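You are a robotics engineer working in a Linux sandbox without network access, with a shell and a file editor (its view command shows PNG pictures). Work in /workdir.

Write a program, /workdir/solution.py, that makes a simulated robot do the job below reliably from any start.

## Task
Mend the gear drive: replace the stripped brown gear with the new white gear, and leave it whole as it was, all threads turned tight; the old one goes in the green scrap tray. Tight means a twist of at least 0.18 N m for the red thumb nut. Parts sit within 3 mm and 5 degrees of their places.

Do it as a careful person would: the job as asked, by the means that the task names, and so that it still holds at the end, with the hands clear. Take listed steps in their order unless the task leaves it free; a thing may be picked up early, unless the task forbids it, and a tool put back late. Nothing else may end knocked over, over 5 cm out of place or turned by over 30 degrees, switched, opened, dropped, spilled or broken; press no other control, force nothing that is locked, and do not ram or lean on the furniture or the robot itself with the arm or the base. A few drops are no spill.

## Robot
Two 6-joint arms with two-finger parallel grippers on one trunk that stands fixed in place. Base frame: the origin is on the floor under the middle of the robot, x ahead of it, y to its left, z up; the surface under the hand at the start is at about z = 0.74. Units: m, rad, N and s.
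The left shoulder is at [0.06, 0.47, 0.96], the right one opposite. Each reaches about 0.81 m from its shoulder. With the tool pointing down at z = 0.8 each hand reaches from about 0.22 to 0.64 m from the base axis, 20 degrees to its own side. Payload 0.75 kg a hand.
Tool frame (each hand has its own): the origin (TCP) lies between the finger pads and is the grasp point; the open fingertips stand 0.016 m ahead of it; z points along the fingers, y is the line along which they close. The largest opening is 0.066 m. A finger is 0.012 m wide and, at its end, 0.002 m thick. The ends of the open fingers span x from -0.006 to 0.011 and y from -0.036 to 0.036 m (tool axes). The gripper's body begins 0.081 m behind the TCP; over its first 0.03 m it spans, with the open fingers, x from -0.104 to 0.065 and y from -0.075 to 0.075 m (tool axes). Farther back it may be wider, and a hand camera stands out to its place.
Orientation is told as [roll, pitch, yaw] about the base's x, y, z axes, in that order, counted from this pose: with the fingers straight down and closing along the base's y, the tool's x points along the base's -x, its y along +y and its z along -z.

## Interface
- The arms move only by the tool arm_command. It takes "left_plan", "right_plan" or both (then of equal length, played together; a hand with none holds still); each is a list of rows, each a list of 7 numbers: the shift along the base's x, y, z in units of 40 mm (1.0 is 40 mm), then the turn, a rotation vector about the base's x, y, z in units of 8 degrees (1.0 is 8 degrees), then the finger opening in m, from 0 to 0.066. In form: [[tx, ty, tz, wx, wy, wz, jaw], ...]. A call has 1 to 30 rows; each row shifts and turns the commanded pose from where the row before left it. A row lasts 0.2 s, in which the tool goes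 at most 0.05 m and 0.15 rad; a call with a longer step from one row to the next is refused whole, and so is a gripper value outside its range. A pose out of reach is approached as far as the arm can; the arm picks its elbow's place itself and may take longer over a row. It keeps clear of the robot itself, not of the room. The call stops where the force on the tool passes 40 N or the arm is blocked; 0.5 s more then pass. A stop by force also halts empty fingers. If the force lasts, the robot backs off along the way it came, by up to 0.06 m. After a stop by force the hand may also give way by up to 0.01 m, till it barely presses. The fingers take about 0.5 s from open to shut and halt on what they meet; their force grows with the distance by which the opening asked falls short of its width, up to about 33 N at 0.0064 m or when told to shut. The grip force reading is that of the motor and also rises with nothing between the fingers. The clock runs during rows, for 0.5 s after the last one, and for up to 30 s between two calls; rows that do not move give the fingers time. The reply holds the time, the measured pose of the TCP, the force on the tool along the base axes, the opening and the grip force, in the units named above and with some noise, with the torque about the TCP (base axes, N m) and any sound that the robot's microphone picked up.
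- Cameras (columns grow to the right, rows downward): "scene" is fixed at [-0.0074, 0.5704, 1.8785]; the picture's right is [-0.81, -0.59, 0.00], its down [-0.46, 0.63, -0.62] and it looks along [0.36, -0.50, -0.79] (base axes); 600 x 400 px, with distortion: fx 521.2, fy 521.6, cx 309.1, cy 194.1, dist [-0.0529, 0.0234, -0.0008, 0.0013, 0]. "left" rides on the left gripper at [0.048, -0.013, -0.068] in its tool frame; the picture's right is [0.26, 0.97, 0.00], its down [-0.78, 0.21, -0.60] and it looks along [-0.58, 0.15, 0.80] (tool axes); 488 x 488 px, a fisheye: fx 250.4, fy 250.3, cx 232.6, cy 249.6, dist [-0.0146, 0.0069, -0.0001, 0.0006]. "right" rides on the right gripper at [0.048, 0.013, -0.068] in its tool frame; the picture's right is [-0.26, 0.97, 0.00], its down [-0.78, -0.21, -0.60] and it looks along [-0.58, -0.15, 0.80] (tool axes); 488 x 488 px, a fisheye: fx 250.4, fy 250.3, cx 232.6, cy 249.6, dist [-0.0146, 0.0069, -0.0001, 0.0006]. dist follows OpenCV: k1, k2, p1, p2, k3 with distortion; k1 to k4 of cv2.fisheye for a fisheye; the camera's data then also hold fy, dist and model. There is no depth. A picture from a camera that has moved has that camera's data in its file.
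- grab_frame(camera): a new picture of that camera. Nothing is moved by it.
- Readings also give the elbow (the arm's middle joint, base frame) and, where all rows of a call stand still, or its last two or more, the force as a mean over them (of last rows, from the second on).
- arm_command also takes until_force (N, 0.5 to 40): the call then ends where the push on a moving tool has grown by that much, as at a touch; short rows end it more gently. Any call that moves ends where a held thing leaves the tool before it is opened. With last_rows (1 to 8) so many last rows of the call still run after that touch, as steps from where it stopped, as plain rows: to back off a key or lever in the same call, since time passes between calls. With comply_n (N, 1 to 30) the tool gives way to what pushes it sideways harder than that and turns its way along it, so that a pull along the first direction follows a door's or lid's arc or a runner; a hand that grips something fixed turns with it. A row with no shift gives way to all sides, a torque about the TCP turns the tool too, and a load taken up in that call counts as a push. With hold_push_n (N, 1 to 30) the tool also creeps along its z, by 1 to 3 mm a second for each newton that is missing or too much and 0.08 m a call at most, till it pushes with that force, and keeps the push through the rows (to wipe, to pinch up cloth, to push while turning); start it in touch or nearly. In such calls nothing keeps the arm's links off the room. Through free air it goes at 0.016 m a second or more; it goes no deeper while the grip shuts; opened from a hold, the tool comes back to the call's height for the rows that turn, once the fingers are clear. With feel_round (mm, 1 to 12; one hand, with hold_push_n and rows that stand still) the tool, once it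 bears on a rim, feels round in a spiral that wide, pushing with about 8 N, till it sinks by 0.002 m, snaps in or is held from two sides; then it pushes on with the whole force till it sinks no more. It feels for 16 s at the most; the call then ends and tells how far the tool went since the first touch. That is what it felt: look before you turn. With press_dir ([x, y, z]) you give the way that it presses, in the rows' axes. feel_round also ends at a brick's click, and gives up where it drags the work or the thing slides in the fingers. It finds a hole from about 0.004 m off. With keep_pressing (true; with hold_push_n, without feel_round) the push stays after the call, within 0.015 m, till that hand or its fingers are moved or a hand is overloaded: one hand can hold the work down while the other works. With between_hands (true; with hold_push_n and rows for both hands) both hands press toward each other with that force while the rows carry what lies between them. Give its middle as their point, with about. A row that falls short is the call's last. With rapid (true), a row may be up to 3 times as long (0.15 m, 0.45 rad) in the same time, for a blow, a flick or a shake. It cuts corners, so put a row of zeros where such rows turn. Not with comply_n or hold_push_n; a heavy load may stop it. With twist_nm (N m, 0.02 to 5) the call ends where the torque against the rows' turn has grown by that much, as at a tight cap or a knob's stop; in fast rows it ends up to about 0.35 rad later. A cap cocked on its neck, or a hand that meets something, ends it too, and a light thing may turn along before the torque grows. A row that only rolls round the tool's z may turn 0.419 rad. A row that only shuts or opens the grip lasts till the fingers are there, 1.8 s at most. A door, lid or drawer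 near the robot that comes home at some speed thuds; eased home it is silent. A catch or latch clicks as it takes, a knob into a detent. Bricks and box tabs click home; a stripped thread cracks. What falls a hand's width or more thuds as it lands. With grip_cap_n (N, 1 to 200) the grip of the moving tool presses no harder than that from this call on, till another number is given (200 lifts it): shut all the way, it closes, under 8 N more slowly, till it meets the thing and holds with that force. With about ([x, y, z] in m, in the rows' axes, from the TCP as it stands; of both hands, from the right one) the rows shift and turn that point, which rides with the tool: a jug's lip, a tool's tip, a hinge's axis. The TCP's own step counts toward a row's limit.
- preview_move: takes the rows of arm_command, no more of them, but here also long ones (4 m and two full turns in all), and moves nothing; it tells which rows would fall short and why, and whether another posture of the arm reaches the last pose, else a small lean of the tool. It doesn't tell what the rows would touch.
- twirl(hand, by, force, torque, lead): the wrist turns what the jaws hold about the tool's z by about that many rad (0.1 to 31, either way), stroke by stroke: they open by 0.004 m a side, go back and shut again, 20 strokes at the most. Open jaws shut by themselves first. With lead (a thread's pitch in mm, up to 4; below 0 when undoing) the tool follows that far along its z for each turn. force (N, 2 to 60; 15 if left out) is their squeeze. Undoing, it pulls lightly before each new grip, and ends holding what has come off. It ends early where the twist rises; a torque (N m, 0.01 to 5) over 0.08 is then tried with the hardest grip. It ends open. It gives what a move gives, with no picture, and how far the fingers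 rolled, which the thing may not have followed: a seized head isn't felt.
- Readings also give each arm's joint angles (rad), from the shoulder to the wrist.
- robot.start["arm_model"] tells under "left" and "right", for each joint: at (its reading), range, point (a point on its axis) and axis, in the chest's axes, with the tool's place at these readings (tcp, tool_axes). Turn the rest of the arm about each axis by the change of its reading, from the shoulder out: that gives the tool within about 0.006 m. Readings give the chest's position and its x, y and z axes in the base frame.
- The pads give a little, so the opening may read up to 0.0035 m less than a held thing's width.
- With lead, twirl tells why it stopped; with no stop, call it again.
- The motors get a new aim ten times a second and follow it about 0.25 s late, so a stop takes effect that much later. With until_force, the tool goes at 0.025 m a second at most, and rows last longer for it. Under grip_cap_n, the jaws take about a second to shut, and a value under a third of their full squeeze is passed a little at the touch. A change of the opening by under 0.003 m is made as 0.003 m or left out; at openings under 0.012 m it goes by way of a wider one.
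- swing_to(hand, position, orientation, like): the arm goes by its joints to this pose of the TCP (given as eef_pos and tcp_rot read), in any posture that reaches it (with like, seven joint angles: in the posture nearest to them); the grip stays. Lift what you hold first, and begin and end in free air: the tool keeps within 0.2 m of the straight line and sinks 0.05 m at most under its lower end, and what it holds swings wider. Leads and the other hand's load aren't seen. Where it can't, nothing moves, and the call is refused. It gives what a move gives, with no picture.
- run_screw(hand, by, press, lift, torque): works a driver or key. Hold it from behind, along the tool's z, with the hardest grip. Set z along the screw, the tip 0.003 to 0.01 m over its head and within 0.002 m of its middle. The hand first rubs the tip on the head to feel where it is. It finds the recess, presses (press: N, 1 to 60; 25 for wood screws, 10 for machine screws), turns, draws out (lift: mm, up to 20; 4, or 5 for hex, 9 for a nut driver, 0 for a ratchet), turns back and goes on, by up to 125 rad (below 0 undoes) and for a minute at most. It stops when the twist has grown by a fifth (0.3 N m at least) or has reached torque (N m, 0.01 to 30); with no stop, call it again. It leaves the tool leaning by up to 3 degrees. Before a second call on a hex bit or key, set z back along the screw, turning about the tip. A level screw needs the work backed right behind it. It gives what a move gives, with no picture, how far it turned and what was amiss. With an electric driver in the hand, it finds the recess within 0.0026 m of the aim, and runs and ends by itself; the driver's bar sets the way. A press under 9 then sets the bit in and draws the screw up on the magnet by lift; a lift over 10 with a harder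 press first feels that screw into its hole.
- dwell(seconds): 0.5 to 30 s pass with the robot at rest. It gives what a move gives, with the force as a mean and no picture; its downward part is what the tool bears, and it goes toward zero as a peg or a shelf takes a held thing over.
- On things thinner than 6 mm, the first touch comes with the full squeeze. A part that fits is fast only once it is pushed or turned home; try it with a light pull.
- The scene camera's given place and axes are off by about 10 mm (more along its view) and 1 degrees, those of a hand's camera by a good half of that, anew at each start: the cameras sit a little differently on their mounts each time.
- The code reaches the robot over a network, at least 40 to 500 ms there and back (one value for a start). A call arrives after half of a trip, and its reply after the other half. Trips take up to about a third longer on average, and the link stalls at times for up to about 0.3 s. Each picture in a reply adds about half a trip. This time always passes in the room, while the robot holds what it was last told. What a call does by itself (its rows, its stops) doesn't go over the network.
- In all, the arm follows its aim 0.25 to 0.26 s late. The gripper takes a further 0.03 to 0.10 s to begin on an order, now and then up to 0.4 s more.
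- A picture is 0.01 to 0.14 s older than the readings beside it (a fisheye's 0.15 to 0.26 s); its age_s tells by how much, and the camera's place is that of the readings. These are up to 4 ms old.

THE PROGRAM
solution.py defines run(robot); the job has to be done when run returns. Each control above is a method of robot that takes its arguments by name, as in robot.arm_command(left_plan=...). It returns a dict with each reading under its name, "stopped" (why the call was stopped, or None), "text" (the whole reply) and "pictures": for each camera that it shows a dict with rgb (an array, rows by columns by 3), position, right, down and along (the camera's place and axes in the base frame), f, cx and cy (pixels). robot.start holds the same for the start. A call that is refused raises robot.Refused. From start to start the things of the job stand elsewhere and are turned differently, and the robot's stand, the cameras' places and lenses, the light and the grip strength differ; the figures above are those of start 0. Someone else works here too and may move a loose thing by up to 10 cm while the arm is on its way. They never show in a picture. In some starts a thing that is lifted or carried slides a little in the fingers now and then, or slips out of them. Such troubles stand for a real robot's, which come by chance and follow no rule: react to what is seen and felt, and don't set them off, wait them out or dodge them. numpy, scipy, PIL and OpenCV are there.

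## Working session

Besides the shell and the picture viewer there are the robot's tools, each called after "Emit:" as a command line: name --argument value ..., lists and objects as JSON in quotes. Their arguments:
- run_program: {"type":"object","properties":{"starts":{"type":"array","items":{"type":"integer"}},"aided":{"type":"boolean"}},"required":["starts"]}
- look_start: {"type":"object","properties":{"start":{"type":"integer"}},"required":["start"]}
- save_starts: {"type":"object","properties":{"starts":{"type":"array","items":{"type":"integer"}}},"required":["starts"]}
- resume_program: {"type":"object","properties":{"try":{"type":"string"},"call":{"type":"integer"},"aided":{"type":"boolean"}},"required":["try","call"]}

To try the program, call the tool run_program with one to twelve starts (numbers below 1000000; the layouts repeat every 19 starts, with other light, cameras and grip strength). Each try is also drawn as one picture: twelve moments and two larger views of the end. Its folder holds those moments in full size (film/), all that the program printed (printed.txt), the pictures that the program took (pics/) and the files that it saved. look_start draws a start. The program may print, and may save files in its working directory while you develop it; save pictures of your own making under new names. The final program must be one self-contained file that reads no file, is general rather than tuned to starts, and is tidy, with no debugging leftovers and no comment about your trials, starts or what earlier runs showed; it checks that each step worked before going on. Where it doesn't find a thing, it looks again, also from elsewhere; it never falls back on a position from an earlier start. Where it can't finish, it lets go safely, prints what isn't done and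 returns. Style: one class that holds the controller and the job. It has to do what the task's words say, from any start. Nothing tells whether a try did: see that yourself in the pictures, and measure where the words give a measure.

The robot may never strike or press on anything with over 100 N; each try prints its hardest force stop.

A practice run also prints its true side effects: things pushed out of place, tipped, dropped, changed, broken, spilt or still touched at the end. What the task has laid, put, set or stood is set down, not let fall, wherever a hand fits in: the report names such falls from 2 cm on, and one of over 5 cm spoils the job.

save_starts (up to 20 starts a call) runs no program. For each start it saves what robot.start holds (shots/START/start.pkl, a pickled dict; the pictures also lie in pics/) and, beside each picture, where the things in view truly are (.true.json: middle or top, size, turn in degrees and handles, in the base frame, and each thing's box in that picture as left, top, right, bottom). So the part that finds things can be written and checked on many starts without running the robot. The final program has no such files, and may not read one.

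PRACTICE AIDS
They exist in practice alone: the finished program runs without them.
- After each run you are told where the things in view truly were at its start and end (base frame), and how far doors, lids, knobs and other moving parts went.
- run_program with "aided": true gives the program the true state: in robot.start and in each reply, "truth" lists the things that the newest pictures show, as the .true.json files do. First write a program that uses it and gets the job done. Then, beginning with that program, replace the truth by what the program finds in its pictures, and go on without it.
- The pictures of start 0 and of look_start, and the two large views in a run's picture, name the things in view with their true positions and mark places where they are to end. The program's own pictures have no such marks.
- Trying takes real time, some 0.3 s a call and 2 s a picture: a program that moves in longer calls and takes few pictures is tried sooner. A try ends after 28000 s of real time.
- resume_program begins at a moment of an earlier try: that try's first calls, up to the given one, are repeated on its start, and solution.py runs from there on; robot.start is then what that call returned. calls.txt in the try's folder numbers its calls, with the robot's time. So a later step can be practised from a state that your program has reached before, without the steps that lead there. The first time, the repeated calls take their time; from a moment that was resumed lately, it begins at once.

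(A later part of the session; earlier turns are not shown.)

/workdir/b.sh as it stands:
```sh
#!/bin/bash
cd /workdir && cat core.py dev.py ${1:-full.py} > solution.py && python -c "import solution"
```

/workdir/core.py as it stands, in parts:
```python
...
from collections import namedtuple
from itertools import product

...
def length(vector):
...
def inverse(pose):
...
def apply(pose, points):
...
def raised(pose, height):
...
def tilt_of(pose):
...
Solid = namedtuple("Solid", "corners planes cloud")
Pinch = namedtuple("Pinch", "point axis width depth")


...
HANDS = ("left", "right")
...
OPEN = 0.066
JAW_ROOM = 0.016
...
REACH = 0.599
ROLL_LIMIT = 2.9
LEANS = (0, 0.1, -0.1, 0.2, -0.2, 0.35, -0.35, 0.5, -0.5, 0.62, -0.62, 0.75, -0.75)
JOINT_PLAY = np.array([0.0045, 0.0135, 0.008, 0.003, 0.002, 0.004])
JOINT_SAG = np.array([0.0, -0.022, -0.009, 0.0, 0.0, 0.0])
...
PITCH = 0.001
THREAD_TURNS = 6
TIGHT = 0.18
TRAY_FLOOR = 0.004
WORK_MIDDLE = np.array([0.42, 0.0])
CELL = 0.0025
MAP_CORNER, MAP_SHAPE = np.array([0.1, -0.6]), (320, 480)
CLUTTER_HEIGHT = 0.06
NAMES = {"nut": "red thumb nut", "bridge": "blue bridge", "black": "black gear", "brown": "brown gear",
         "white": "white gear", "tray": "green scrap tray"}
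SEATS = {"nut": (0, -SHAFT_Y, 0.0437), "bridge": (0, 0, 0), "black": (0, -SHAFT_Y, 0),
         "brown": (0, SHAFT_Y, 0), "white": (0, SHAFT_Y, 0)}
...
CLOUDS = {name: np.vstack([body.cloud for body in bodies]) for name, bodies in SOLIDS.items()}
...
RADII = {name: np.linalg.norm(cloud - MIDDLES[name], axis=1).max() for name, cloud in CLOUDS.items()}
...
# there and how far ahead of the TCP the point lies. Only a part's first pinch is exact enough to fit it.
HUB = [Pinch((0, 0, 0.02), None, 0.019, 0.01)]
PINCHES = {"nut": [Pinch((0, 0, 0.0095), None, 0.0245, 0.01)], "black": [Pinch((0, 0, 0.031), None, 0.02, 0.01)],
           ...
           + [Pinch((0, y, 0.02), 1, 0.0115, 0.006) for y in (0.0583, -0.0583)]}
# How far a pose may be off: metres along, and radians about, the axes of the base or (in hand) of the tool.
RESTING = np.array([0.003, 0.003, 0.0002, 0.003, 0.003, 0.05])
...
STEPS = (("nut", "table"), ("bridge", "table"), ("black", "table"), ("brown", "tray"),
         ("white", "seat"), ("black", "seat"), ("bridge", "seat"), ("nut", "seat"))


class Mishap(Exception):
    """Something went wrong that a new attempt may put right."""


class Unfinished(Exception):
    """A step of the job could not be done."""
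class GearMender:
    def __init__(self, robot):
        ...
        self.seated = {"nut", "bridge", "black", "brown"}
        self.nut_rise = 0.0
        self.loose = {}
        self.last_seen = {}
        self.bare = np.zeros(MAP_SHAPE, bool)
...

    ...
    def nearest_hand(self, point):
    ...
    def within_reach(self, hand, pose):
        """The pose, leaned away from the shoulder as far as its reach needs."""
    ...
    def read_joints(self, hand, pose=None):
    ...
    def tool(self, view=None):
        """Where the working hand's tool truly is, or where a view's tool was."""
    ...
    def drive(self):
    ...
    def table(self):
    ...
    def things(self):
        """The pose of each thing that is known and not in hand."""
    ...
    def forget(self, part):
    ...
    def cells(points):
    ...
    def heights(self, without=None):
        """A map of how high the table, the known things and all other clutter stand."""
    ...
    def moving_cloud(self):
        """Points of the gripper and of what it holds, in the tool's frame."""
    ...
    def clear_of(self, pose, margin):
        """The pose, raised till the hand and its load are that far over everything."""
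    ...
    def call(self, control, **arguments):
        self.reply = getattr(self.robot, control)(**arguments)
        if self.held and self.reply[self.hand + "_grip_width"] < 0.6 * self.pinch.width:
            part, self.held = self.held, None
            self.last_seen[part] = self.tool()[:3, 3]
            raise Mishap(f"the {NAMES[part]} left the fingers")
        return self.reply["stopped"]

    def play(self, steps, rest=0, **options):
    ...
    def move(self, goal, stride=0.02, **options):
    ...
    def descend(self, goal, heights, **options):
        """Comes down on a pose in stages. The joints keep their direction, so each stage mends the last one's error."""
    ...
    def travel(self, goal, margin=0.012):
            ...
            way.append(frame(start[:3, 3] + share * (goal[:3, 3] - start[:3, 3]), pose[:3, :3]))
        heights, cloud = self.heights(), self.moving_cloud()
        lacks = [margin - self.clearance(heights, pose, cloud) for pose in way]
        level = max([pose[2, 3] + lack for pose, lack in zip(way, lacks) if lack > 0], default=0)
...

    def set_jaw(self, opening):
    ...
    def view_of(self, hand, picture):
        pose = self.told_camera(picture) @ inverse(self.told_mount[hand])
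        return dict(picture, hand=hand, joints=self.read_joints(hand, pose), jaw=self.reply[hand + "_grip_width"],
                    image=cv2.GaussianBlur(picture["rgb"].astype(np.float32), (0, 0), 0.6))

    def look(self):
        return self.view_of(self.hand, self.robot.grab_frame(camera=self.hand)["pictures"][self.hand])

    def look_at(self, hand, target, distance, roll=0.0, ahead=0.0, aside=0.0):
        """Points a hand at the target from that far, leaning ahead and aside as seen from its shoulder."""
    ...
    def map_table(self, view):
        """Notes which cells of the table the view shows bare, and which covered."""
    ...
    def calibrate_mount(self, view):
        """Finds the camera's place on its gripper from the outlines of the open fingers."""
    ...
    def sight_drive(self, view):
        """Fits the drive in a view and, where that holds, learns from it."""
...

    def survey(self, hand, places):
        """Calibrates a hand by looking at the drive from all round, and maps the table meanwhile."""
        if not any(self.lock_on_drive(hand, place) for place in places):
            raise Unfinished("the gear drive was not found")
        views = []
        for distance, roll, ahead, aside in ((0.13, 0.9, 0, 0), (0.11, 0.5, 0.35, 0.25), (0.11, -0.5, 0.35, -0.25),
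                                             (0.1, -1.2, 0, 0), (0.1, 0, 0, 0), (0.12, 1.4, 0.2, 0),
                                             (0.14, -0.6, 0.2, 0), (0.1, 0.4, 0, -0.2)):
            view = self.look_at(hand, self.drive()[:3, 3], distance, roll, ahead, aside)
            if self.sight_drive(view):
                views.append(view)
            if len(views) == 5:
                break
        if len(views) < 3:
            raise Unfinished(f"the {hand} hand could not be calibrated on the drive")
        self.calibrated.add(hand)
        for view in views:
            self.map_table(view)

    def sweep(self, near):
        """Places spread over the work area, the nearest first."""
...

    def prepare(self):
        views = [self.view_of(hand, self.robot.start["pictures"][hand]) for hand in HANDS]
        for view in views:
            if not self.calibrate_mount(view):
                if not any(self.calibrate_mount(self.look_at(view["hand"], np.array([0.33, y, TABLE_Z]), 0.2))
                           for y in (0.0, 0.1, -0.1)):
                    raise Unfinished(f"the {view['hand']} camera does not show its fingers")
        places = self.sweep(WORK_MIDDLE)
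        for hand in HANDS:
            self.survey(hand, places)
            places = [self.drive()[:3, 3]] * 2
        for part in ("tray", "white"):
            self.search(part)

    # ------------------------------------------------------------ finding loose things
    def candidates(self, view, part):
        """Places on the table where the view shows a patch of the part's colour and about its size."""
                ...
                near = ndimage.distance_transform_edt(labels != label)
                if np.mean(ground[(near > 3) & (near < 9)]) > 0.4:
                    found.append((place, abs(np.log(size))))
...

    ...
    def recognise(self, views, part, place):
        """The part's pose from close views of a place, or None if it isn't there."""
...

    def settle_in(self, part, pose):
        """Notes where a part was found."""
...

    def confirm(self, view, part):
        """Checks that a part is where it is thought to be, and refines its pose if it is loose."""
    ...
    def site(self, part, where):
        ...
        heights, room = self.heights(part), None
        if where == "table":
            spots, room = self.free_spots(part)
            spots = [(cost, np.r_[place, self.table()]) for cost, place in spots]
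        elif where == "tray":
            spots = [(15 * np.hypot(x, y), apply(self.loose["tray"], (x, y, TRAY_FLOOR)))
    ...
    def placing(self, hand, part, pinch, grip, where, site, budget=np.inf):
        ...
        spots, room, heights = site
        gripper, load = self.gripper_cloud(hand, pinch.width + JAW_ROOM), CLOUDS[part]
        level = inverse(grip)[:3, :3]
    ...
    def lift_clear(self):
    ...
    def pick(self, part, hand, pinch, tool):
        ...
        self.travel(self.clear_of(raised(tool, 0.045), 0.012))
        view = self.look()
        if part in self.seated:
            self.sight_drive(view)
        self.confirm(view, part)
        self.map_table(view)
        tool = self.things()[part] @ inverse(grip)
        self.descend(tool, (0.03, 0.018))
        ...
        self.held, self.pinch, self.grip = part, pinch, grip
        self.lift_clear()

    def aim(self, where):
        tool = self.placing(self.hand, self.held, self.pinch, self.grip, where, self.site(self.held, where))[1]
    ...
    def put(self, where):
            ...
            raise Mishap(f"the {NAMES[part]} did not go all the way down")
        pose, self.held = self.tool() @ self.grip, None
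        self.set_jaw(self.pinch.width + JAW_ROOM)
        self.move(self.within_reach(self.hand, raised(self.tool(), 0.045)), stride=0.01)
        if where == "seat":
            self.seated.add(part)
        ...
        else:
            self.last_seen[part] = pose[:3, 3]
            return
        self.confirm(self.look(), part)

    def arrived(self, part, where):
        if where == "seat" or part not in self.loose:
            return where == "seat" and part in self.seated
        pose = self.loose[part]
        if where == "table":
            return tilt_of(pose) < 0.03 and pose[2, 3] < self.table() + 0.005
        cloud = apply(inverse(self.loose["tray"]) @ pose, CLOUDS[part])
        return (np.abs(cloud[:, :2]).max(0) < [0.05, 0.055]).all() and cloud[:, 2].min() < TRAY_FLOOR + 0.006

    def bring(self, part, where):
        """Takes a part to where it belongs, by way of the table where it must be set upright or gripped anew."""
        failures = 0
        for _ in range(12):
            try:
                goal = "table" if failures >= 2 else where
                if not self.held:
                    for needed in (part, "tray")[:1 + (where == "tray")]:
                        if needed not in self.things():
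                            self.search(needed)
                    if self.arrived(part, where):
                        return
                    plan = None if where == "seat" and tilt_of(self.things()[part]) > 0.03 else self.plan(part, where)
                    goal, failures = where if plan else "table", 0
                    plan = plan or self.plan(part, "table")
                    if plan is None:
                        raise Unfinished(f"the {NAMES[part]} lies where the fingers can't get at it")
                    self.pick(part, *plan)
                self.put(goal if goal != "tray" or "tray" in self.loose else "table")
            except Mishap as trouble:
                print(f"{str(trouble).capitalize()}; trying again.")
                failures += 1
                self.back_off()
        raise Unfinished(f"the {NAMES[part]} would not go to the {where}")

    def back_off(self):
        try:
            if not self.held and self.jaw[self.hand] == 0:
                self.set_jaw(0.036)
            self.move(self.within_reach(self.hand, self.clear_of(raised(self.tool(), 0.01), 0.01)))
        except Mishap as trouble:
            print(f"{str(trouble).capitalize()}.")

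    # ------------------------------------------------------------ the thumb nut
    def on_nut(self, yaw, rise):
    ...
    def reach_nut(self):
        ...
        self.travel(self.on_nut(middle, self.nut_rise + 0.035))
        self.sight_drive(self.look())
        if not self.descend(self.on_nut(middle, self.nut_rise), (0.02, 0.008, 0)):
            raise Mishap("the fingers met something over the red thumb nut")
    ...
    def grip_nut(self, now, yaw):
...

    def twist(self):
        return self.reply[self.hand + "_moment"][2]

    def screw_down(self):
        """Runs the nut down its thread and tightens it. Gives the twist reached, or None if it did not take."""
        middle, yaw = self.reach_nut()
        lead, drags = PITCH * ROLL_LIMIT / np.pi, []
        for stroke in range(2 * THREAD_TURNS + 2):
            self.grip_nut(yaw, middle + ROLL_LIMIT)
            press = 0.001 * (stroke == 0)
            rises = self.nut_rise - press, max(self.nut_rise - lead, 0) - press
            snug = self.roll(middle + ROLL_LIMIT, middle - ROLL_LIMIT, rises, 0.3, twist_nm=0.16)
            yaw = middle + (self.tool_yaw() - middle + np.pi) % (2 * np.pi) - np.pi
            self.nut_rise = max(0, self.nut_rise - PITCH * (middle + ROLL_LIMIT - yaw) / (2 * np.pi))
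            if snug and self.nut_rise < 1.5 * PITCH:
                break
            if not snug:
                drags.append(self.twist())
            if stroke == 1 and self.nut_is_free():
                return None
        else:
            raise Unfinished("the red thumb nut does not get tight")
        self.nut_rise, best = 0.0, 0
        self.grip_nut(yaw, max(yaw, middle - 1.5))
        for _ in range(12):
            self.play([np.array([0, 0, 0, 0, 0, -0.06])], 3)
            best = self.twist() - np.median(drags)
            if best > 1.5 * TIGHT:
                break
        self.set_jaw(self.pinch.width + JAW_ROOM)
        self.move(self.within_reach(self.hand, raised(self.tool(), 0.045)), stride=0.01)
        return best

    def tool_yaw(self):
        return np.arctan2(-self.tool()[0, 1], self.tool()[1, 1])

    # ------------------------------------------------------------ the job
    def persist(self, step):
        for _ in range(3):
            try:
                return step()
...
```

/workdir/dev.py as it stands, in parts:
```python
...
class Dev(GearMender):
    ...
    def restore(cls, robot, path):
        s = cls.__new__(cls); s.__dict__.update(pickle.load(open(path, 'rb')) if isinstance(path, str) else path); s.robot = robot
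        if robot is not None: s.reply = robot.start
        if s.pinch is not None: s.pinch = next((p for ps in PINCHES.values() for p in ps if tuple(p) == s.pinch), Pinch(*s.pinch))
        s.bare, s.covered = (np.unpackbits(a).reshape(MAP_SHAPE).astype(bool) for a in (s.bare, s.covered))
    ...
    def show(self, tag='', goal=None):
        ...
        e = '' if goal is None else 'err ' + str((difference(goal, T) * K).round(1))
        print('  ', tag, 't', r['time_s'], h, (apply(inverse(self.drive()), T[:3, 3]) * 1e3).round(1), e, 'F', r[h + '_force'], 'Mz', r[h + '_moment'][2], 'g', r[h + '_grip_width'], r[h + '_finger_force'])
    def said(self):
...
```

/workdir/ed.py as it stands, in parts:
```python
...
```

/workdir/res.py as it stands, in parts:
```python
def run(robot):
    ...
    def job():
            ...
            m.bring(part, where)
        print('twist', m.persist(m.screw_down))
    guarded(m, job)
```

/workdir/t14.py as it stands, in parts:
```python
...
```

```bash
cd /workdir; for s in 4 1 12; do echo "--- $s"; sed -n '/MARK screw/,$p' runs/016_start$s/log.txt | grep -v "    fit\|settle\|  open\|  shut" | cut -c1-135; done; grep -h "pull" runs/016_start*/log.txt | cut -c1-120
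```

```text
--- 4
MARK screw t 351.3
   rolled yaw -2.13 t 368.3 right [ -1.4 -20.7  69.1]  F [7.1, 8.2, -0.3] Mz 0.18 g 0.0248 33.2
   rolled yaw -2.13 t 384.9 right [ -2.  -21.6  67.9]  F [6.7, 5.5, 0.2] Mz 0.15 g 0.0248 32.8
   before pull t 384.9 right [ -2.  -21.6  67.9]  F [6.7, 5.5, 0.2] Mz 0.15 g 0.0248 32.8
     play [0. 0. 7. 0. 0. 0.] t 385.9 right [ -2.2 -21.7  68. ]  F [2.0, 2.1, -11.2] Mz 0.1 g 0.0248 32.7
     play [-0. -0. -7. -0. -0. -0.] t 386.7 right [ -2.1 -21.6  67.9]  F [5.5, 5.0, 0.7] Mz 0.1 g 0.0248 33.2
   after pull False t 386.7 right [ -2.1 -21.6  67.9]  F [5.5, 5.0, 0.7] Mz 0.1 g 0.0248 33.2
   rolled yaw -2.13 t 401.9 right [ -1.5 -20.9  66.5]  F [11.8, 10.8, -0.7] Mz 0.13 g 0.0248 32.6
   rolled yaw -2.14 t 416.4 right [ -2.6 -22.3  66. ]  F [4.5, 4.4, -0.4] Mz 0.1 g 0.0248 33.2
   rolled yaw -2.13 t 432.2 right [ -2.6 -22.4  64.3]  F [5.8, 4.8, 0.0] Mz 0.15 g 0.0247 32.9
   rolled yaw -2.13 t 446.7 right [ -1.6 -21.1  63.1]  F [11.0, 10.5, 0.8] Mz 0.18 g 0.0245 33.2
   STOP t 458.4 stopped in row 13 (right hand): the torque grew by the amount asked; the commanded pose is now the measured on
   rolled yaw 0.15 t 458.4 right [  2.4 -18.2  64. ]  F [-2.2, -1.1, -0.5] Mz -0.42 g 0.0243 32.9
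     play [ 0.   0.   0.   0.   0.  -3.4] t 463.8 right [  4.1 -18.1  61.2]  F [-4.5, -4.3, 2.9] Mz 0.41 g 0.0243 32.8
     play [ 0.   0.   0.   0.   0.  -3.4] t 465.1 right [  4.6 -18.3  61.2]  F [-2.1, -1.8, 3.1] Mz 0.51 g 0.0245 33.0
The gear drive is mended; the nut is tight at about 0.36 N m.
MARK end t 471.3
--- 1
MARK screw t 405.9
   rolled yaw -2.00 t 430.1 right [ -1.6 -22.4  66.5]  F [15.5, 18.6, 0.0] Mz 0.1 g 0.0242 32.0
   rolled yaw -2.01 t 440.9 right [ -1.2 -21.4  69.3]  F [-8.8, -12.4, -0.1] Mz 0.12 g 0.0242 32.3
   before pull t 440.9 right [ -1.2 -21.4  69.3]  F [-8.8, -12.4, -0.1] Mz 0.12 g 0.0242 32.3
     play [0. 0. 7. 0. 0. 0.] t 441.9 right [ -1.4 -21.4  69.4]  F [-10.2, -16.1, -7.5] Mz 0.09 g 0.0242 31.5
     play [-0. -0. -7. -0. -0. -0.] t 442.7 right [ -1.2 -21.3  69.3]  F [4.0, 3.8, 0.2] Mz 0.08 g 0.0242 31.8
   after pull False t 442.7 right [ -1.2 -21.3  69.3]  F [4.0, 3.8, 0.2] Mz 0.08 g 0.0242 31.8
   rolled yaw -2.00 t 457.6 right [ -1.4 -22.3  66.7]  F [13.1, 15.1, 0.4] Mz 0.12 g 0.0242 32.0
   rolled yaw -2.01 t 471.4 right [ -1.7 -22.5  66.1]  F [12.9, 14.9, 0.2] Mz 0.07 g 0.0242 32.5
   rolled yaw -2.01 t 483.2 right [ -0.9 -20.9  63.3]  F [16.3, 19.6, -0.1] Mz 0.11 g 0.0242 31.6
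   rolled yaw -2.01 t 499.2 right [ -1.9 -22.8  64.4]  F [12.4, 14.7, -0.4] Mz 0.11 g 0.0242 31.6
   STOP t 508.8 stopped in row 13 (right hand): the torque grew by the amount asked; the commanded pose is now the measured on
   rolled yaw 0.29 t 508.8 right [  2.5 -18.1  62.3]  F [-12.1, -16.2, 0.5] Mz -0.32 g 0.0242 32.3
     play [ 0.   0.   0.   0.   0.  -3.4] t 514.1 right [  3.5 -17.9  64.6]  F [-13.3, -17.2, 2.0] Mz 0.33 g 0.0242 32.4
     play [ 0.   0.   0.   0.   0.  -3.4] t 515.5 right [  3.6 -18.   64.5]  F [-12.6, -17.8, 0.6] Mz 0.33 g 0.0242 32.4
     play [ 0.   0.   0.   0.   0.  -3.4] t 516.9 right [  4.  -18.2  64.8]  F [-2.3, -3.6, 4.2] Mz 0.44 g 0.0242 31.8
The gear drive is mended; the nut is tight at about 0.33 N m.
MARK end t 523.7
--- 12
MARK screw t 406.5
   rolled yaw 2.52 t 427.6 left [ -2.7 -15.8  68.1]  F [5.4, -7.4, 0.2] Mz 0.17 g 0.0244 33.0
   rolled yaw 2.52 t 441.8 left [ -2.3 -16.1  66.8]  F [12.2, -14.6, 0.2] Mz 0.04 g 0.0244 32.7
   before pull t 441.8 left [ -2.3 -16.1  66.8]  F [12.2, -14.6, 0.2] Mz 0.04 g 0.0244 32.7
     play [0. 0. 7. 0. 0. 0.] t 442.8 left [ -2.5 -16.   67. ]  F [1.4, -2.9, -9.5] Mz 0.12 g 0.0244 32.9
     play [-0. -0. -7. -0. -0. -0.] t 443.7 left [ -2.3 -16.1  66.9]  F [8.7, -10.7, 0.1] Mz 0.08 g 0.0244 33.0
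   after pull False t 443.7 left [ -2.3 -16.1  66.9]  F [8.7, -10.7, 0.1] Mz 0.08 g 0.0244 33.0
   rolled yaw 2.51 t 458.3 left [ -2.9 -15.6  68.1]  F [9.1, -12.3, 0.1] Mz 0.13 g 0.0244 33.0
   rolled yaw 2.52 t 472.0 left [ -2.9 -15.9  65.7]  F [5.2, -6.9, 0.0] Mz 0.11 g 0.0242 33.0
   rolled yaw 2.52 t 487.7 left [ -1.4 -17.   64.9]  F [11.3, -13.2, -0.2] Mz 0.13 g 0.0244 33.4
   rolled yaw 2.52 t 502.7 left [ -1.7 -16.6  63.7]  F [7.0, -6.7, 0.1] Mz 0.12 g 0.0244 32.8
   STOP t 514.0 stopped in row 14 (left hand): the torque grew by the amount asked; the commanded pose is now the measured one
   rolled yaw -1.62 t 514.0 left [ -0.2 -21.1  62.9]  F [-7.6, 8.3, -0.2] Mz -0.36 g 0.0242 33.3
     play [ 0.   0.   0.   0.   0.  -3.4] t 519.9 left [ -0.4 -21.4  61.1]  F [-1.8, 0.6, -0.6] Mz 0.32 g 0.0242 33.0
     play [ 0.   0.   0.   0.   0.  -3.4] t 521.3 left [ -0.6 -21.3  61.2]  F [-1.0, -0.3, -1.1] Mz 0.3 g 0.0242 33.3
     play [ 0.   0.   0.   0.   0.  -3.4] t 522.8 left [ -0.8 -21.   61.4]  F [-9.5, 8.9, -3.3] Mz 0.37 g 0.0244 33.0
     play [ 0.   0.   0.   0.   0.  -3.4] t 524.2 left [ -0.9 -20.7  61.4]  F [-10.8, 10.9, -2.5] Mz 0.33 g 0.0244 33.9
     play [ 0.   0.   0.   0.   0.  -3.4] t 525.6 left [ -0.8 -20.6  61.5]  F [6.7, -8.0, 0.1] Mz 0.4 g 0.0244 33.4
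The gear drive is mended; the nut is tight at about 0.28 N m.
MARK end t 532.3
   before pull t 167.0 right [ -3.6 -21.7  69.6]  F [-4.1, -5.6, 0.4] Mz -0.07 g 0.0248 32.0
   after pull True t 169.4 right [ -3.3 -21.3  84.8]  F [-0.2, 0.0, -4.6] Mz -0.07 g 0.0248 32.0
   before pull t 440.9 right [ -1.2 -21.4  69.3]  F [-8.8, -12.4, -0.1] Mz 0.12 g 0.0242 32.3
   after pull False t 442.7 right [ -1.2 -21.3  69.3]  F [4.0, 3.8, 0.2] Mz 0.08 g 0.0242 31.8
   before pull t 147.7 left [ -0.9 -15.9  70.3]  F [6.1, -6.6, -0.3] Mz -0.15 g 0.0244 33.5
   after pull False t 149.7 left [ -1.2 -15.9  71.1]  F [9.6, -8.4, -0.8] Mz -0.08 g 0.0244 32.5
   before pull t 160.5 left [ -1.4 -14.5  67.2]  F [10.7, -11.8, -1.7] Mz -0.13 g 0.0244 32.8
   after pull True t 163.0 left [ -1.  -17.3  87. ]  F [0.5, 1.3, -5.4] Mz -0.11 g 0.0244 33.1
   before pull t 441.8 left [ -2.3 -16.1  66.8]  F [12.2, -14.6, 0.2] Mz 0.04 g 0.0244 32.7
   after pull False t 443.7 left [ -2.3 -16.1  66.9]  F [8.7, -10.7, 0.1] Mz 0.08 g 0.0244 33.0
   before pull t 138.0 right [ -3.4 -19.8  69. ]  F [8.1, 8.3, -1.7] Mz -0.04 g 0.0241 32.8
   after pull True t 140.3 right [ -3.  -20.7  85. ]  F [-0.9, 0.1, -5.5] Mz -0.09 g 0.0241 32.9
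   before pull t 384.9 right [ -2.  -21.6  67.9]  F [6.7, 5.5, 0.2] Mz 0.15 g 0.0248 32.8
   after pull False t 386.7 right [ -2.1 -21.6  67.9]  F [5.5, 5.0, 0.7] Mz 0.1 g 0.0248 33.2
```

```bash
cd /workdir && grep -B9 -A26 "left the fingers" runs/016_start12/log.txt | grep -v "    fit" | cut -c1-150; for s in 4 1 12; do sed -n '/== nut table/,/MARK screw/p' runs/016_start$s/log.txt | grep "settle\|grip merits" | cut -c1-100; echo; done | grep -v merits | head -60
```

```text
  plan black->seat 0.2s ('left', (0, 0, 0.031), 'z', array([-0., -0., -1.]), 'y', array([ 0.7 ,  0.71, -0.  ]), 0.453)
   = black mid [0.3341 0.1142 0.7555] tilt 0 iou 0.93 share 0.63  T [0.333, 0.109, 0.757] 59.0 0
   = black mid [0.3344 0.1146 0.7556] tilt 0 iou 0.94 share 0.53  T [0.333, 0.109, 0.757] 59.0 0
     settle [-1.1  1.3  0.   0.   0.2  0.2] -> [ 1.  -0.5  0.1] 2.5s
   shut t 302.7 left [-89.5  46.1  11.2]  F [-3.1, 3.7, 2.6] Mz -0.11 g 0.0195 32.9
  aim seat [0.4273 0.0478 0.7676] tilt 0 z [ 0.   -0.01 -1.  ] grip [ 2.4 -0.   9.9] pitch -0.3
   STOP t 306.8 stopped in row 7 (left hand): the held thing left the tool; the commanded pose is now the measured one
The black gear left the fingers; trying again.
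   open t 307.8 left [-83.1  42.2 109.4]  F [0.6, -0.2, -0.7] Mz -0.06 g 0.036 0.1
   = black mid [0.338  0.1198 0.7519] tilt 145 iou 0.85 share 0.42 merit 1.18 T [0.337, 0.115, 0.757] 60.0 0
   = black mid [0.3396 0.1208 0.7522] tilt 34 iou 0.84 share 0.42 merit 1.19 T [0.337, 0.115, 0.757] 60.0 0
   = black mid [0.3406 0.1203 0.7496] tilt 164 iou 0.83 share 0.48 merit 1.19 T [0.337, 0.115, 0.757] 60.0 0
   = black mid [0.3388 0.1205 0.7552] tilt 2 iou 0.85 share 0.69 merit 1.55 T [0.337, 0.115, 0.757] 60.0 0
   = black mid [0.3389 0.1203 0.7553] tilt 0 iou 0.84 share 0.67 merit 1.57 T [0.337, 0.115, 0.757] 60.0 0
   = black mid [0.3386 0.1217 0.7537] tilt 44 iou 0.84 share 0.36 merit 1.11 T [0.337, 0.115, 0.757] 60.0 0
   = black mid [0.3401 0.1202 0.7517] tilt 176 iou 0.84 share 0.64 merit 1.43 T [0.337, 0.115, 0.757] 60.0 0
   = black mid [0.3389 0.1205 0.7541] tilt 177 iou 0.85 share 0.69 merit 1.53 T [0.337, 0.115, 0.757] 60.0 0
  plan black->seat 0.2s ('left', (0, 0, 0.031), 'z', array([ 0.,  0., -1.]), 'y', array([0.71, 0.7 , 0.  ]), 0.451)
     settle [ 1.8  1.   0.5  0.3 -0.2 -0.2] -> [1.8 1.  0.5] 0.0s
     settle [-0.7 -0.5  0.1 -0.1  0.2 -0.1] -> [-0.7 -0.5  0.1] 0.0s
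     settle [-0.6  1.1  0.5  0.2  0.1 -0.4] -> [-0.6  1.1  0.5] 0.0s
     settle [ 0.3 -0.2 -0.3 -0.   0.  -0. ] -> [ 0.3 -0.2 -0.3] 0.0s
     settle [-0.5  0.1 -0.  -0.1  0.1  0.3] -> [-0.5  0.1 -0. ] 0.0s
     settle [ 0.  -0.9 -0.1 -0.1  0.2 -0.3] -> [ 0.  -0.9 -0.1] 0.0s
     settle [ 2.3  3.2 -0.9  0.7 -0.7  0. ] -> [ 1.1  0.2 -1.4] 1.1s
     settle [-0.4 -1.2 -0.1 -0.3  0.1  0.1] -> [-0.4 -1.2 -0.1] 0.0s
     settle [ 0.5 -0.   1.1  0.2  0.1  0.1] -> [ 0.5 -0.   1.1] 0.0s
     settle [-0.4  0.4 -1.2 -0.  -0.1  0.1] -> [-0.4  0.4 -1.2] 0.0s
     settle [-0.5  0.2  0.4  0.3  0.   0.1] -> [-0.5  0.2  0.4] 0.0s
     settle [-0.   1.2  0.9  0.4  0.1 -0.1] -> [-0.   1.2  0.9] 0.0s
     settle [-0.3 -0.8 -2.9  0.   0.2 -0.1] -> [-0.4  0.2  1.3] 3.7s
     settle [-0.8 -0.3 -1.7 -0.2  0.1  0. ] -> [-0.8 -0.3 -1.7] 0.0s
     settle [-0.3 -0.3 -0.5  0.1  0.1 -0.2] -> [-0.3 -0.3 -0.5] 0.0s

     settle [-0.5  1.3  0.7  0.1 -0.   0.1] -> [-0.5  1.3  0.7] 0.0s
     settle [ 0.1 -1.  -0.4 -0.2 -0.1 -0.1] -> [ 0.1 -1.  -0.4] 0.0s
     settle [-1.1 -0.7  0.6  0.1 -0.1 -0.2] -> [-1.1 -0.7  0.6] 0.0s
     settle [ 0.8  1.5  2.2  0.5 -0.4 -0.2] -> [-0.8 -0.3  1.5] 1.2s
     settle [-1.4 -0.2  0.2  0.1 -0.1 -0. ] -> [-1.4 -0.2  0.2] 0.0s
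     settle [-0.8 -0.5 -0.5  0.1  0.2 -0.2] -> [-0.8 -0.5 -0.5] 0.0s
     settle [ 1.8  0.2  0.  -0.1 -0.1  0. ] -> [1.8 0.2 0. ] 0.0s
     settle [ 1.4 -0.5  1.4 -0.2 -0.2  0. ] -> [ 1.4 -0.5  1.4] 0.0s
     settle [ 2.1 -0.3  1.4 -0.1 -0.1  0.1] -> [ 0.1  0.7 -0.4] 1.2s
     settle [-1.2 -1.5 -0.8 -0.   0.   0. ] -> [ 0.3 -0.5 -2.5] 1.2s
     settle [ 0.6 -0.5 -3.4 -0.2 -0.1  0.1] -> [ 0.5 -0.3 -0.7] 3.6s
     settle [ 0.1  0.4 -0.1  0.  -0.1  0.1] -> [ 0.1  0.4 -0.1] 0.0s
     settle [ 0.5 -0.1  0.6 -0.1 -0.2 -0.1] -> [ 0.5 -0.1  0.6] 0.0s
     settle [ 0.1 -0.4  0.9 -0.1  0.  -0. ] -> [ 0.1 -0.4  0.9] 0.0s
     settle [-0.6 -0.8  0.3 -0.2  0.2  0.1] -> [0.8 0.1 1.5] 1.2s

     settle [ 0.7 -0.4  1.5 -0.  -0.2 -0.4] -> [ 0.7 -0.4  1.5] 0.0s
     settle [-0.4  1.2 -0.3  0.3 -0.2 -0.2] -> [-0.4  1.2 -0.3] 0.0s
     settle [ 0.3 -0.1 -0.2  0.1 -0.3  0.1] -> [ 0.3 -0.1 -0.2] 0.0s
     settle [-1.1  0.4  0.4  0.2  0.2  0.1] -> [-1.1  0.4  0.4] 0.0s
     settle [ 1.4 -2.4  2.  -0.5 -0.4 -0.1] -> [ 1.4 -2.4  2. ] 0.0s
     settle [ 0.1  0.2 -0.6  0.   0.  -0.2] -> [ 0.1  0.2 -0.6] 0.0s
     settle [ 2.2  0.8  0.8  0.1 -0.2  0.1] -> [2.2 0.8 0.8] 0.0s
     settle [-0.7 -0.3  0.4  0.1  0.3  0.1] -> [-0.7 -0.3  0.4] 0.0s
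     settle [ 0.3 -0.5  1.   0.   0.1  0.2] -> [ 0.3 -0.5  1. ] 0.0s
     settle [-1.1  1.3  0.   0.   0.2  0.2] -> [ 1.  -0.5  0.1] 2.5s
     settle [-0.   0.3  0.   0.1 -0.2 -0.1] -> [-0.   0.3  0. ] 0.0s
     settle [ 0.8 -0.2 -1.5  0.1 -0.2  0.1] -> [ 0.8 -0.2 -1.5] 0.0s
     settle [-0.2 -0.7 -0.2 -0.1  0.   0. ] -> [-0.2 -0.7 -0.2] 0.0s
     settle [ 0.5  0.5 -1.2  0.1 -0.1  0.2] -> [ 0.5  0.5 -1.2] 0.0s
     settle [-1.9  1.2 -1.5  0.3  0.4  0. ] -> [ 0.  -0.8 -0.3] 1.3s
     settle [-0.1  2.7 -2.9  0.4  0.1 -0.1] -> [ 0.3 -0.8  1.3] 2.5s
```

```bash
cd /workdir && cp core.py core_v1.py && python - <<'E'
from ed import *
# pinches
between("HUB = [Pinch(","# How far a pose may be off",'''CLUSTER_PINCHES = [Pinch((0, 0, 0.02), None, 0.0185, 0.01), Pinch((0, 0, 0.028), None, 0.0185, 0.01),
                   Pinch((0, 0, 0.0056), None, 0.0485, 0.011)]
PINCHES = {"nut": [Pinch((0, 0, 0.0095), None, 0.0245, 0.01)], "brown": CLUSTER_PINCHES, "white": CLUSTER_PINCHES,
           "black": [Pinch((0, 0, 0.031), None, 0.0195, 0.01), Pinch((0, 0, 0.004), None, 0.0195, 0.01),
                     Pinch((0, 0, 0.017), None, 0.0535, 0.01)],
           "bridge": [Pinch((0, 0, 0.04), 0, 0.0295, 0.004)]
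           + [Pinch((0, y, 0.02), 1, 0.0115, 0.006) for y in (0.0583, -0.0583)]}
''')
rep('''Pinch = namedtuple("Pinch", "point axis width depth")
''','''Pinch = namedtuple("Pinch", "point axis width depth")
''')
rep("self.pinch.width + JAW_ROOM","opening_for(self.pinch)",0)
rep("pinch.width + JAW_ROOM","opening_for(pinch)",0)
rep('''

class Mishap(Exception):''','''

def opening_for(pinch):
    return min(OPEN, pinch.width + JAW_ROOM)


class Mishap(Exception):''')
rep("        self.nut_rise = 0.0\n        self.loose","        self.nut_rise = 0.0\n        self.nut_twist = 0.0\n        self.loose")
rep('''        self.reply = getattr(self.robot, control)(**arguments)
''','''        try:
            self.reply = getattr(self.robot, control)(**arguments)
        except self.robot.Refused as refusal:
            raise Mishap(f"a call was refused ({refusal})") from None
''')
rep('''        heights, cloud = self.heights(), self.moving_cloud()
        lacks''','''        heights, cloud = np.maximum(self.heights(), self.table() + CRUISE_HEIGHT), self.moving_cloud()
        lacks''')
rep("CLUTTER_HEIGHT = 0.06\n","CLUTTER_HEIGHT = 0.06\nCRUISE_HEIGHT = 0.03\n")
rep('''        return self.view_of(self.hand, self.robot.grab_frame(camera=self.hand)["pictures"][self.hand])
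''','''        view = self.snap()
        if self.hand in self.calibrated:
            self.map_table(view)
        return view

    def snap(self):
        return self.view_of(self.hand, self.robot.grab_frame(camera=self.hand)["pictures"][self.hand])
''')
rep("if np.mean(ground[(near > 3) & (near < 9)]) > 0.4:","if np.mean(ground[(near > 3) & (near < 9)]) > 0.6:")
between("    def survey(self","    def sweep(",'''    def survey(self, hand, places):
        """Calibrates a hand by looking at the drive from all round, and maps the table meanwhile."""
        if not any(self.attempt(self.lock_on_drive, hand, place) for place in places):
            raise Unfinished("the gear drive was not found")
        views = []
        for stance in SURVEY_STANCES:
            view = self.attempt(self.look_at, hand, self.drive()[:3, 3], *stance)
            if view and self.sight_drive(view):
                views.append(view)
            if len(views) == 5:
                break
        if len(views) < 3:
            raise Unfinished(f"the {hand} hand could not be calibrated on the drive")
        self.calibrated.add(hand)
        for view in views:
            self.map_table(view)

''')
rep('''JOINT_PLAY = ''','''# A stance to look from: the distance, the roll, and the leans ahead and aside.
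SURVEY_STANCES = ((0.13, 0.9, 0, 0), (0.11, 0.5, 0.35, 0.25), (0.11, -0.5, 0.35, -0.25), (0.1, -1.2, 0, 0),
                  (0.1, 0, 0, 0), (0.12, 1.4, 0.2, 0), (0.14, -0.6, 0.2, 0), (0.1, 0.4, 0, -0.2))
JOINT_PLAY = ''')
between("    def prepare(self):","    # ------------------------------------------------------------ finding loose",'''    def prepare(self):
        """Calibrates both hands, and makes sure of the tray and the new gear before anything is taken apart."""
        places = self.sweep(WORK_MIDDLE)
        for hand in HANDS:
            others = (self.attempt(self.look_at, hand, place, 0.2) for place in places)
            views = chain([self.view_of(hand, self.robot.start["pictures"][hand])], others)
            if not any(view and self.calibrate_mount(view) for view in views):
                raise Unfinished(f"the {hand} camera does not show its fingers")
        for hand in HANDS:
            self.survey(hand, places)
            places = [self.drive()[:3, 3] + [0, aside, 0] for aside in (0, 0.04, -0.04)]
        for part in ("tray", "white"):
            self.search(part)

''')
rep("from itertools import product","from itertools import chain, product")
rep('''        return dict(picture, hand=hand, joints=self.read_joints(hand, pose), jaw=self.reply[hand + "_grip_width"],''','''        return dict(picture, hand=hand, joints=self.read_joints(hand, pose), jaw=self.reply[hand + "_grip_width"],''')
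between("    def settle_in(self","    def confirm(",'''    def note_found(self, part, pose):
        """Notes that a part was found on its seat or lying loose."""
        if part in SEATS and tilt_of(pose) < 0.15:
            offset = pose[:3, 3] - apply(self.drive(), SEATS[part])
            if length(offset[:2]) < 0.0035 and abs(offset[2]) < (0.011 if part == "nut" else 0.005):
                self.seated.add(part)
                if part == "nut":
                    self.nut_rise = float(np.clip(offset[2], 0, THREAD_TURNS * PITCH))
                return
        self.loose[part] = pose
        footprint = np.zeros(MAP_SHAPE, bool)
        footprint[self.cells(apply(pose, CLOUDS[part]))] = True
        self.covered &= ndimage.distance_transform_edt(~footprint) * CELL > 0.015

    def study(self, part, place):
        """Looks at a place from two sides, and notes the part if it lies there."""
        hand, distance = self.nearest_hand(place), 0.06 + 1.2 * RADII[part]
        views = [self.look_at(hand, place, distance, -side * 0.7, 0.1, side * 0.3) for side in (1, -1)]
        pose = self.recognise(views, part, place)
        if pose is not None:
            self.note_found(part, pose)
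            for view in views:
                self.map_table(view)
        return pose is not None

    def search(self, part):
        """Looks for a part, first where it was last seen and then all over the work area."""
        self.forget(part)
        near, tried = self.last_seen.get(part, self.drive()[:3, 3]), []
        for target in self.sweep(near):
            view = self.attempt(self.look_at, self.nearest_hand(target), target, 0.22)
            found = self.candidates(view, part) if view else []
            for place, _ in sorted(found, key=lambda one: length(one[0] - near) + 0.1 * one[1])[:3]:
                if sum(length(place - other) < 0.03 for other in tried) < 2:
                    tried.append(place)
                    if self.attempt(self.study, part, place):
                        return
        raise Unfinished(f"the {NAMES[part]} was not found")

''')
rep('''        self.confirm(view, part)
        self.map_table(view)
''','''        self.confirm(view, part)
''')
rep('''            self.lift_clear()
            raise Mishap(f"the {NAMES[part]} did not go all the way down")''','''            if where == "table":
                self.bare[self.cells(apply(tool @ self.grip, CLOUDS[part]))] = False
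            self.lift_clear()
            raise Mishap(f"the {NAMES[part]} did not go all the way down")''')
between("    def arrived(self","    # ------------------------------------------------------------ the thumb nut",'''    def arrived(self, part, where):
        if where == "seat":
            return part in self.seated and (part != "nut" or self.nut_twist >= TIGHT)
        if part not in self.loose:
            return False
        pose = self.loose[part]
        if where == "table":
            return tilt_of(pose) < 0.03 and pose[2, 3] < self.table() + 0.005
        cloud = apply(inverse(self.loose["tray"]) @ pose, CLOUDS[part])
        return (np.abs(cloud[:, :2]).max(0) < [0.05, 0.055]).all() and cloud[:, 2].min() < TRAY_FLOOR + 0.006

    def take(self, part, where):
        """Picks a part up for its place or, if it must be stood up or gripped anew first, for the table."""
        ready = where != "seat" or tilt_of(self.things()[part]) < 0.03
        for goal in dict.fromkeys((where if ready else "table", "table")):
            plan = self.plan(part, goal)
            if plan:
                self.pick(part, *plan)
                return goal
        self.forget(part)
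        raise Mishap(f"the fingers can't get at the {NAMES[part]}")

    def bring(self, part, where):
        """Does whatever is next for a part till it is seen to be where it belongs."""
        goal, misses = where, 0
        for _ in range(MOST_MOVES):
            if self.held:
                misses += 1
                self.attempt(self.put, "table" if misses > 2 or goal == "tray" and goal not in self.loose else goal)
                continue
            for needed in (part, "tray")[:1 + (where == "tray")]:
                if needed not in self.things():
                    self.search(needed)
            if self.arrived(part, where):
                return
            goal, misses = where, 0
            if part == "nut" and part in self.seated:
                self.attempt(self.screw_down if where == "seat" else self.unscrew)
            else:
                goal = self.attempt(self.take, part, where) or "table"
        raise Unfinished(f"the {NAMES[part]} would not go where it belongs")

    def attempt(self, step, *arguments):
        """Gives what a step gives. After a mishap it tells of it, backs off and gives None."""
        try:
            return step(*arguments)
        except Mishap as trouble:
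            print(f"Mishap: {trouble}.")
        try:
            if not self.held and self.jaw[self.hand] == 0:
                self.set_jaw(opening_for(self.pinch))
            self.move(self.within_reach(self.hand, self.clear_of(raised(self.tool(), 0.01), 0.01)), stride=0.008)
        except Mishap as trouble:
            print(f"Mishap: {trouble}.")
        return None

''')
rep("THREAD_TURNS = 6\n","THREAD_TURNS = 6\nMOST_MOVES = 24\n")
rep('''        self.sight_drive(self.look())
        if not self.descend(self.on_nut''','''        view = self.look()
        self.sight_drive(view)
        self.confirm(view, "nut")
        if not self.descend(self.on_nut''')
between("    def twist(self):","    # ------------------------------------------------------------ the job",'''    def twist(self):
        return self.reply[self.hand + "_moment"][2]

    def screw_down(self):
        """Runs the nut down its thread till it is snug, and tightens it."""
        middle, yaw = self.reach_nut()
        lead, drags = PITCH * ROLL_LIMIT / np.pi, []
        for stroke in range(2 * THREAD_TURNS):
            self.grip_nut(yaw, middle + ROLL_LIMIT)
            press = 0.001 * (stroke == 0)
            rises = self.nut_rise - press, max(self.nut_rise - lead, 0) - press
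            snug = self.roll(middle + ROLL_LIMIT, middle - ROLL_LIMIT, rises, 0.3, twist_nm=0.16)
            yaw = middle + (self.tool_yaw() - middle + np.pi) % (2 * np.pi) - np.pi
            self.nut_rise = max(0, self.nut_rise - PITCH * (middle + ROLL_LIMIT - yaw) / (2 * np.pi))
            if not snug:
                drags.append(self.twist())
            elif self.nut_rise < 2 * PITCH:
                self.nut_rise = 0.0
                self.tighten(yaw, max(yaw, middle - 1.5), np.median(drags or [WRIST_DRAG]))
                return
            if stroke == 1 and self.nut_is_free():
                raise Mishap("the red thumb nut did not take on its thread")
        self.forget("nut")
        raise Mishap("the red thumb nut does not get snug")

    def tighten(self, now, yaw, drag):
        """Grips the snug nut anew and turns it by little steps till it bears well over the twist that is asked."""
        self.grip_nut(now, yaw)
        borne = 0.0
        for _ in range(12):
            self.play([np.array([0, 0, 0, 0, 0, -0.06])], 3)
            borne = max(borne, self.twist() - drag)
            if borne > 1.6 * TIGHT:
                break
        self.let_go()
        self.confirm(self.look(), "nut")
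        self.nut_twist = borne if borne > 1.2 * TIGHT else 0.0

    def tool_yaw(self):
        return np.arctan2(-self.tool()[0, 1], self.tool()[1, 1])

''')
rep("ROLL_LIMIT = 2.9\n","ROLL_LIMIT = 2.9\nWRIST_DRAG = 0.14\n")
rep('''        pose, self.held = self.tool() @ self.grip, None
        self.set_jaw(opening_for(self.pinch))
        self.move(self.within_reach(self.hand, raised(self.tool(), 0.045)), stride=0.01)
''','''        pose = self.tool() @ self.grip
        self.last_seen[part] = pose[:3, 3]
        self.let_go()
''')
rep('''        else:
            self.last_seen[part] = pose[:3, 3]
            return
''','''        else:
            return
''')
rep('''    def aim(self, where):''','''    def let_go(self):
        self.held = None
        self.set_jaw(opening_for(self.pinch))
        self.move(self.within_reach(self.hand, raised(self.tool(), 0.045)), stride=0.01)

    def aim(self, where):''')
i=_S=None
import ed
s=ed._S.s
s=s[:s.index("    def persist(self")]+'''    def leave(self):
        """Sets down whatever is still in hand, and takes both hands clear."""
        for _ in range(3):
            if self.held:
                self.attempt(self.put, "table")
        if self.held:
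            self.attempt(lambda: self.move(raised(self.tool(), self.table() - self.tool()[2, 3]), until_force=15))
            self.attempt(self.let_go)
        for hand in sorted(HANDS, key=lambda other: other != self.hand):
            self.attempt(self.withdraw, hand)

    def mend(self):
        steps = list(STEPS)
        try:
            self.prepare()
            while steps:
                self.bring(*steps[0])
                del steps[0]
                if len(steps) == 1:
                    self.forget("tray")
                    self.forget("brown")
            print(f"The drive is mended and the old gear is in the tray. The nut bore about {self.nut_twist:.2f} N m.")
        except Unfinished as reason:
            print(f"Giving up: {reason}.")
            for part, where in dict(steps).items():
                print(f"Not done: the {NAMES[part]} is not known to be {PLACES[where]}.")
        self.leave()
'''
ed._S.s=s
rep('''("bridge", "seat"), ("nut", "seat"))
''','''("bridge", "seat"), ("nut", "seat"), ("brown", "tray"))
PLACES = {"tray": "in the scrap tray", "seat": "fitted in its place"}
''')
save()
d=open('dev.py').read()
d=d.replace("    def look(self):","    def snap(self):")
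d=d.replace("'g', r[h + '_grip_width'], r[h + '_finger_force'])","'g', r[h + '_grip_width'], r[h + '_finger_force'], self.true('nut') if 'nut' in self.seated and self.pinch is PINCHES['nut'][0] else '')")
d=d.replace("        if robot is not None: s.reply = robot.start","        if robot is not None: s.reply = robot.start\n        s.__dict__.setdefault('nut_twist', 0.0)")
d=d.replace("if tuple(p) == s.pinch)","if p.point == s.pinch[0])")
open('dev.py','w').write(d)
r=open('res.py').read().replace("        print('twist', m.persist(m.screw_down))\n","        m.leave()\n")
open('res.py','w').write(r)
E
./b.sh; python -m pyflakes core.py 2>/dev/null; python t14.py | tail -3
```

```text
 [ 0.      0.      0.      1.    ]]
  plan black->seat 0.4s ('right', (0, 0, 0.031), 'z', array([-0.18, -0.11, -0.98]), 'y', array([-0.77,  0.63,  0.08]), 0.431)
  plan black->table 6.3s ('right', (0, 0, 0.031), 'z', array([-0.06,  0.05, -1.  ]), 'y', array([-0.77,  0.63,  0.08]), 0.39)
```

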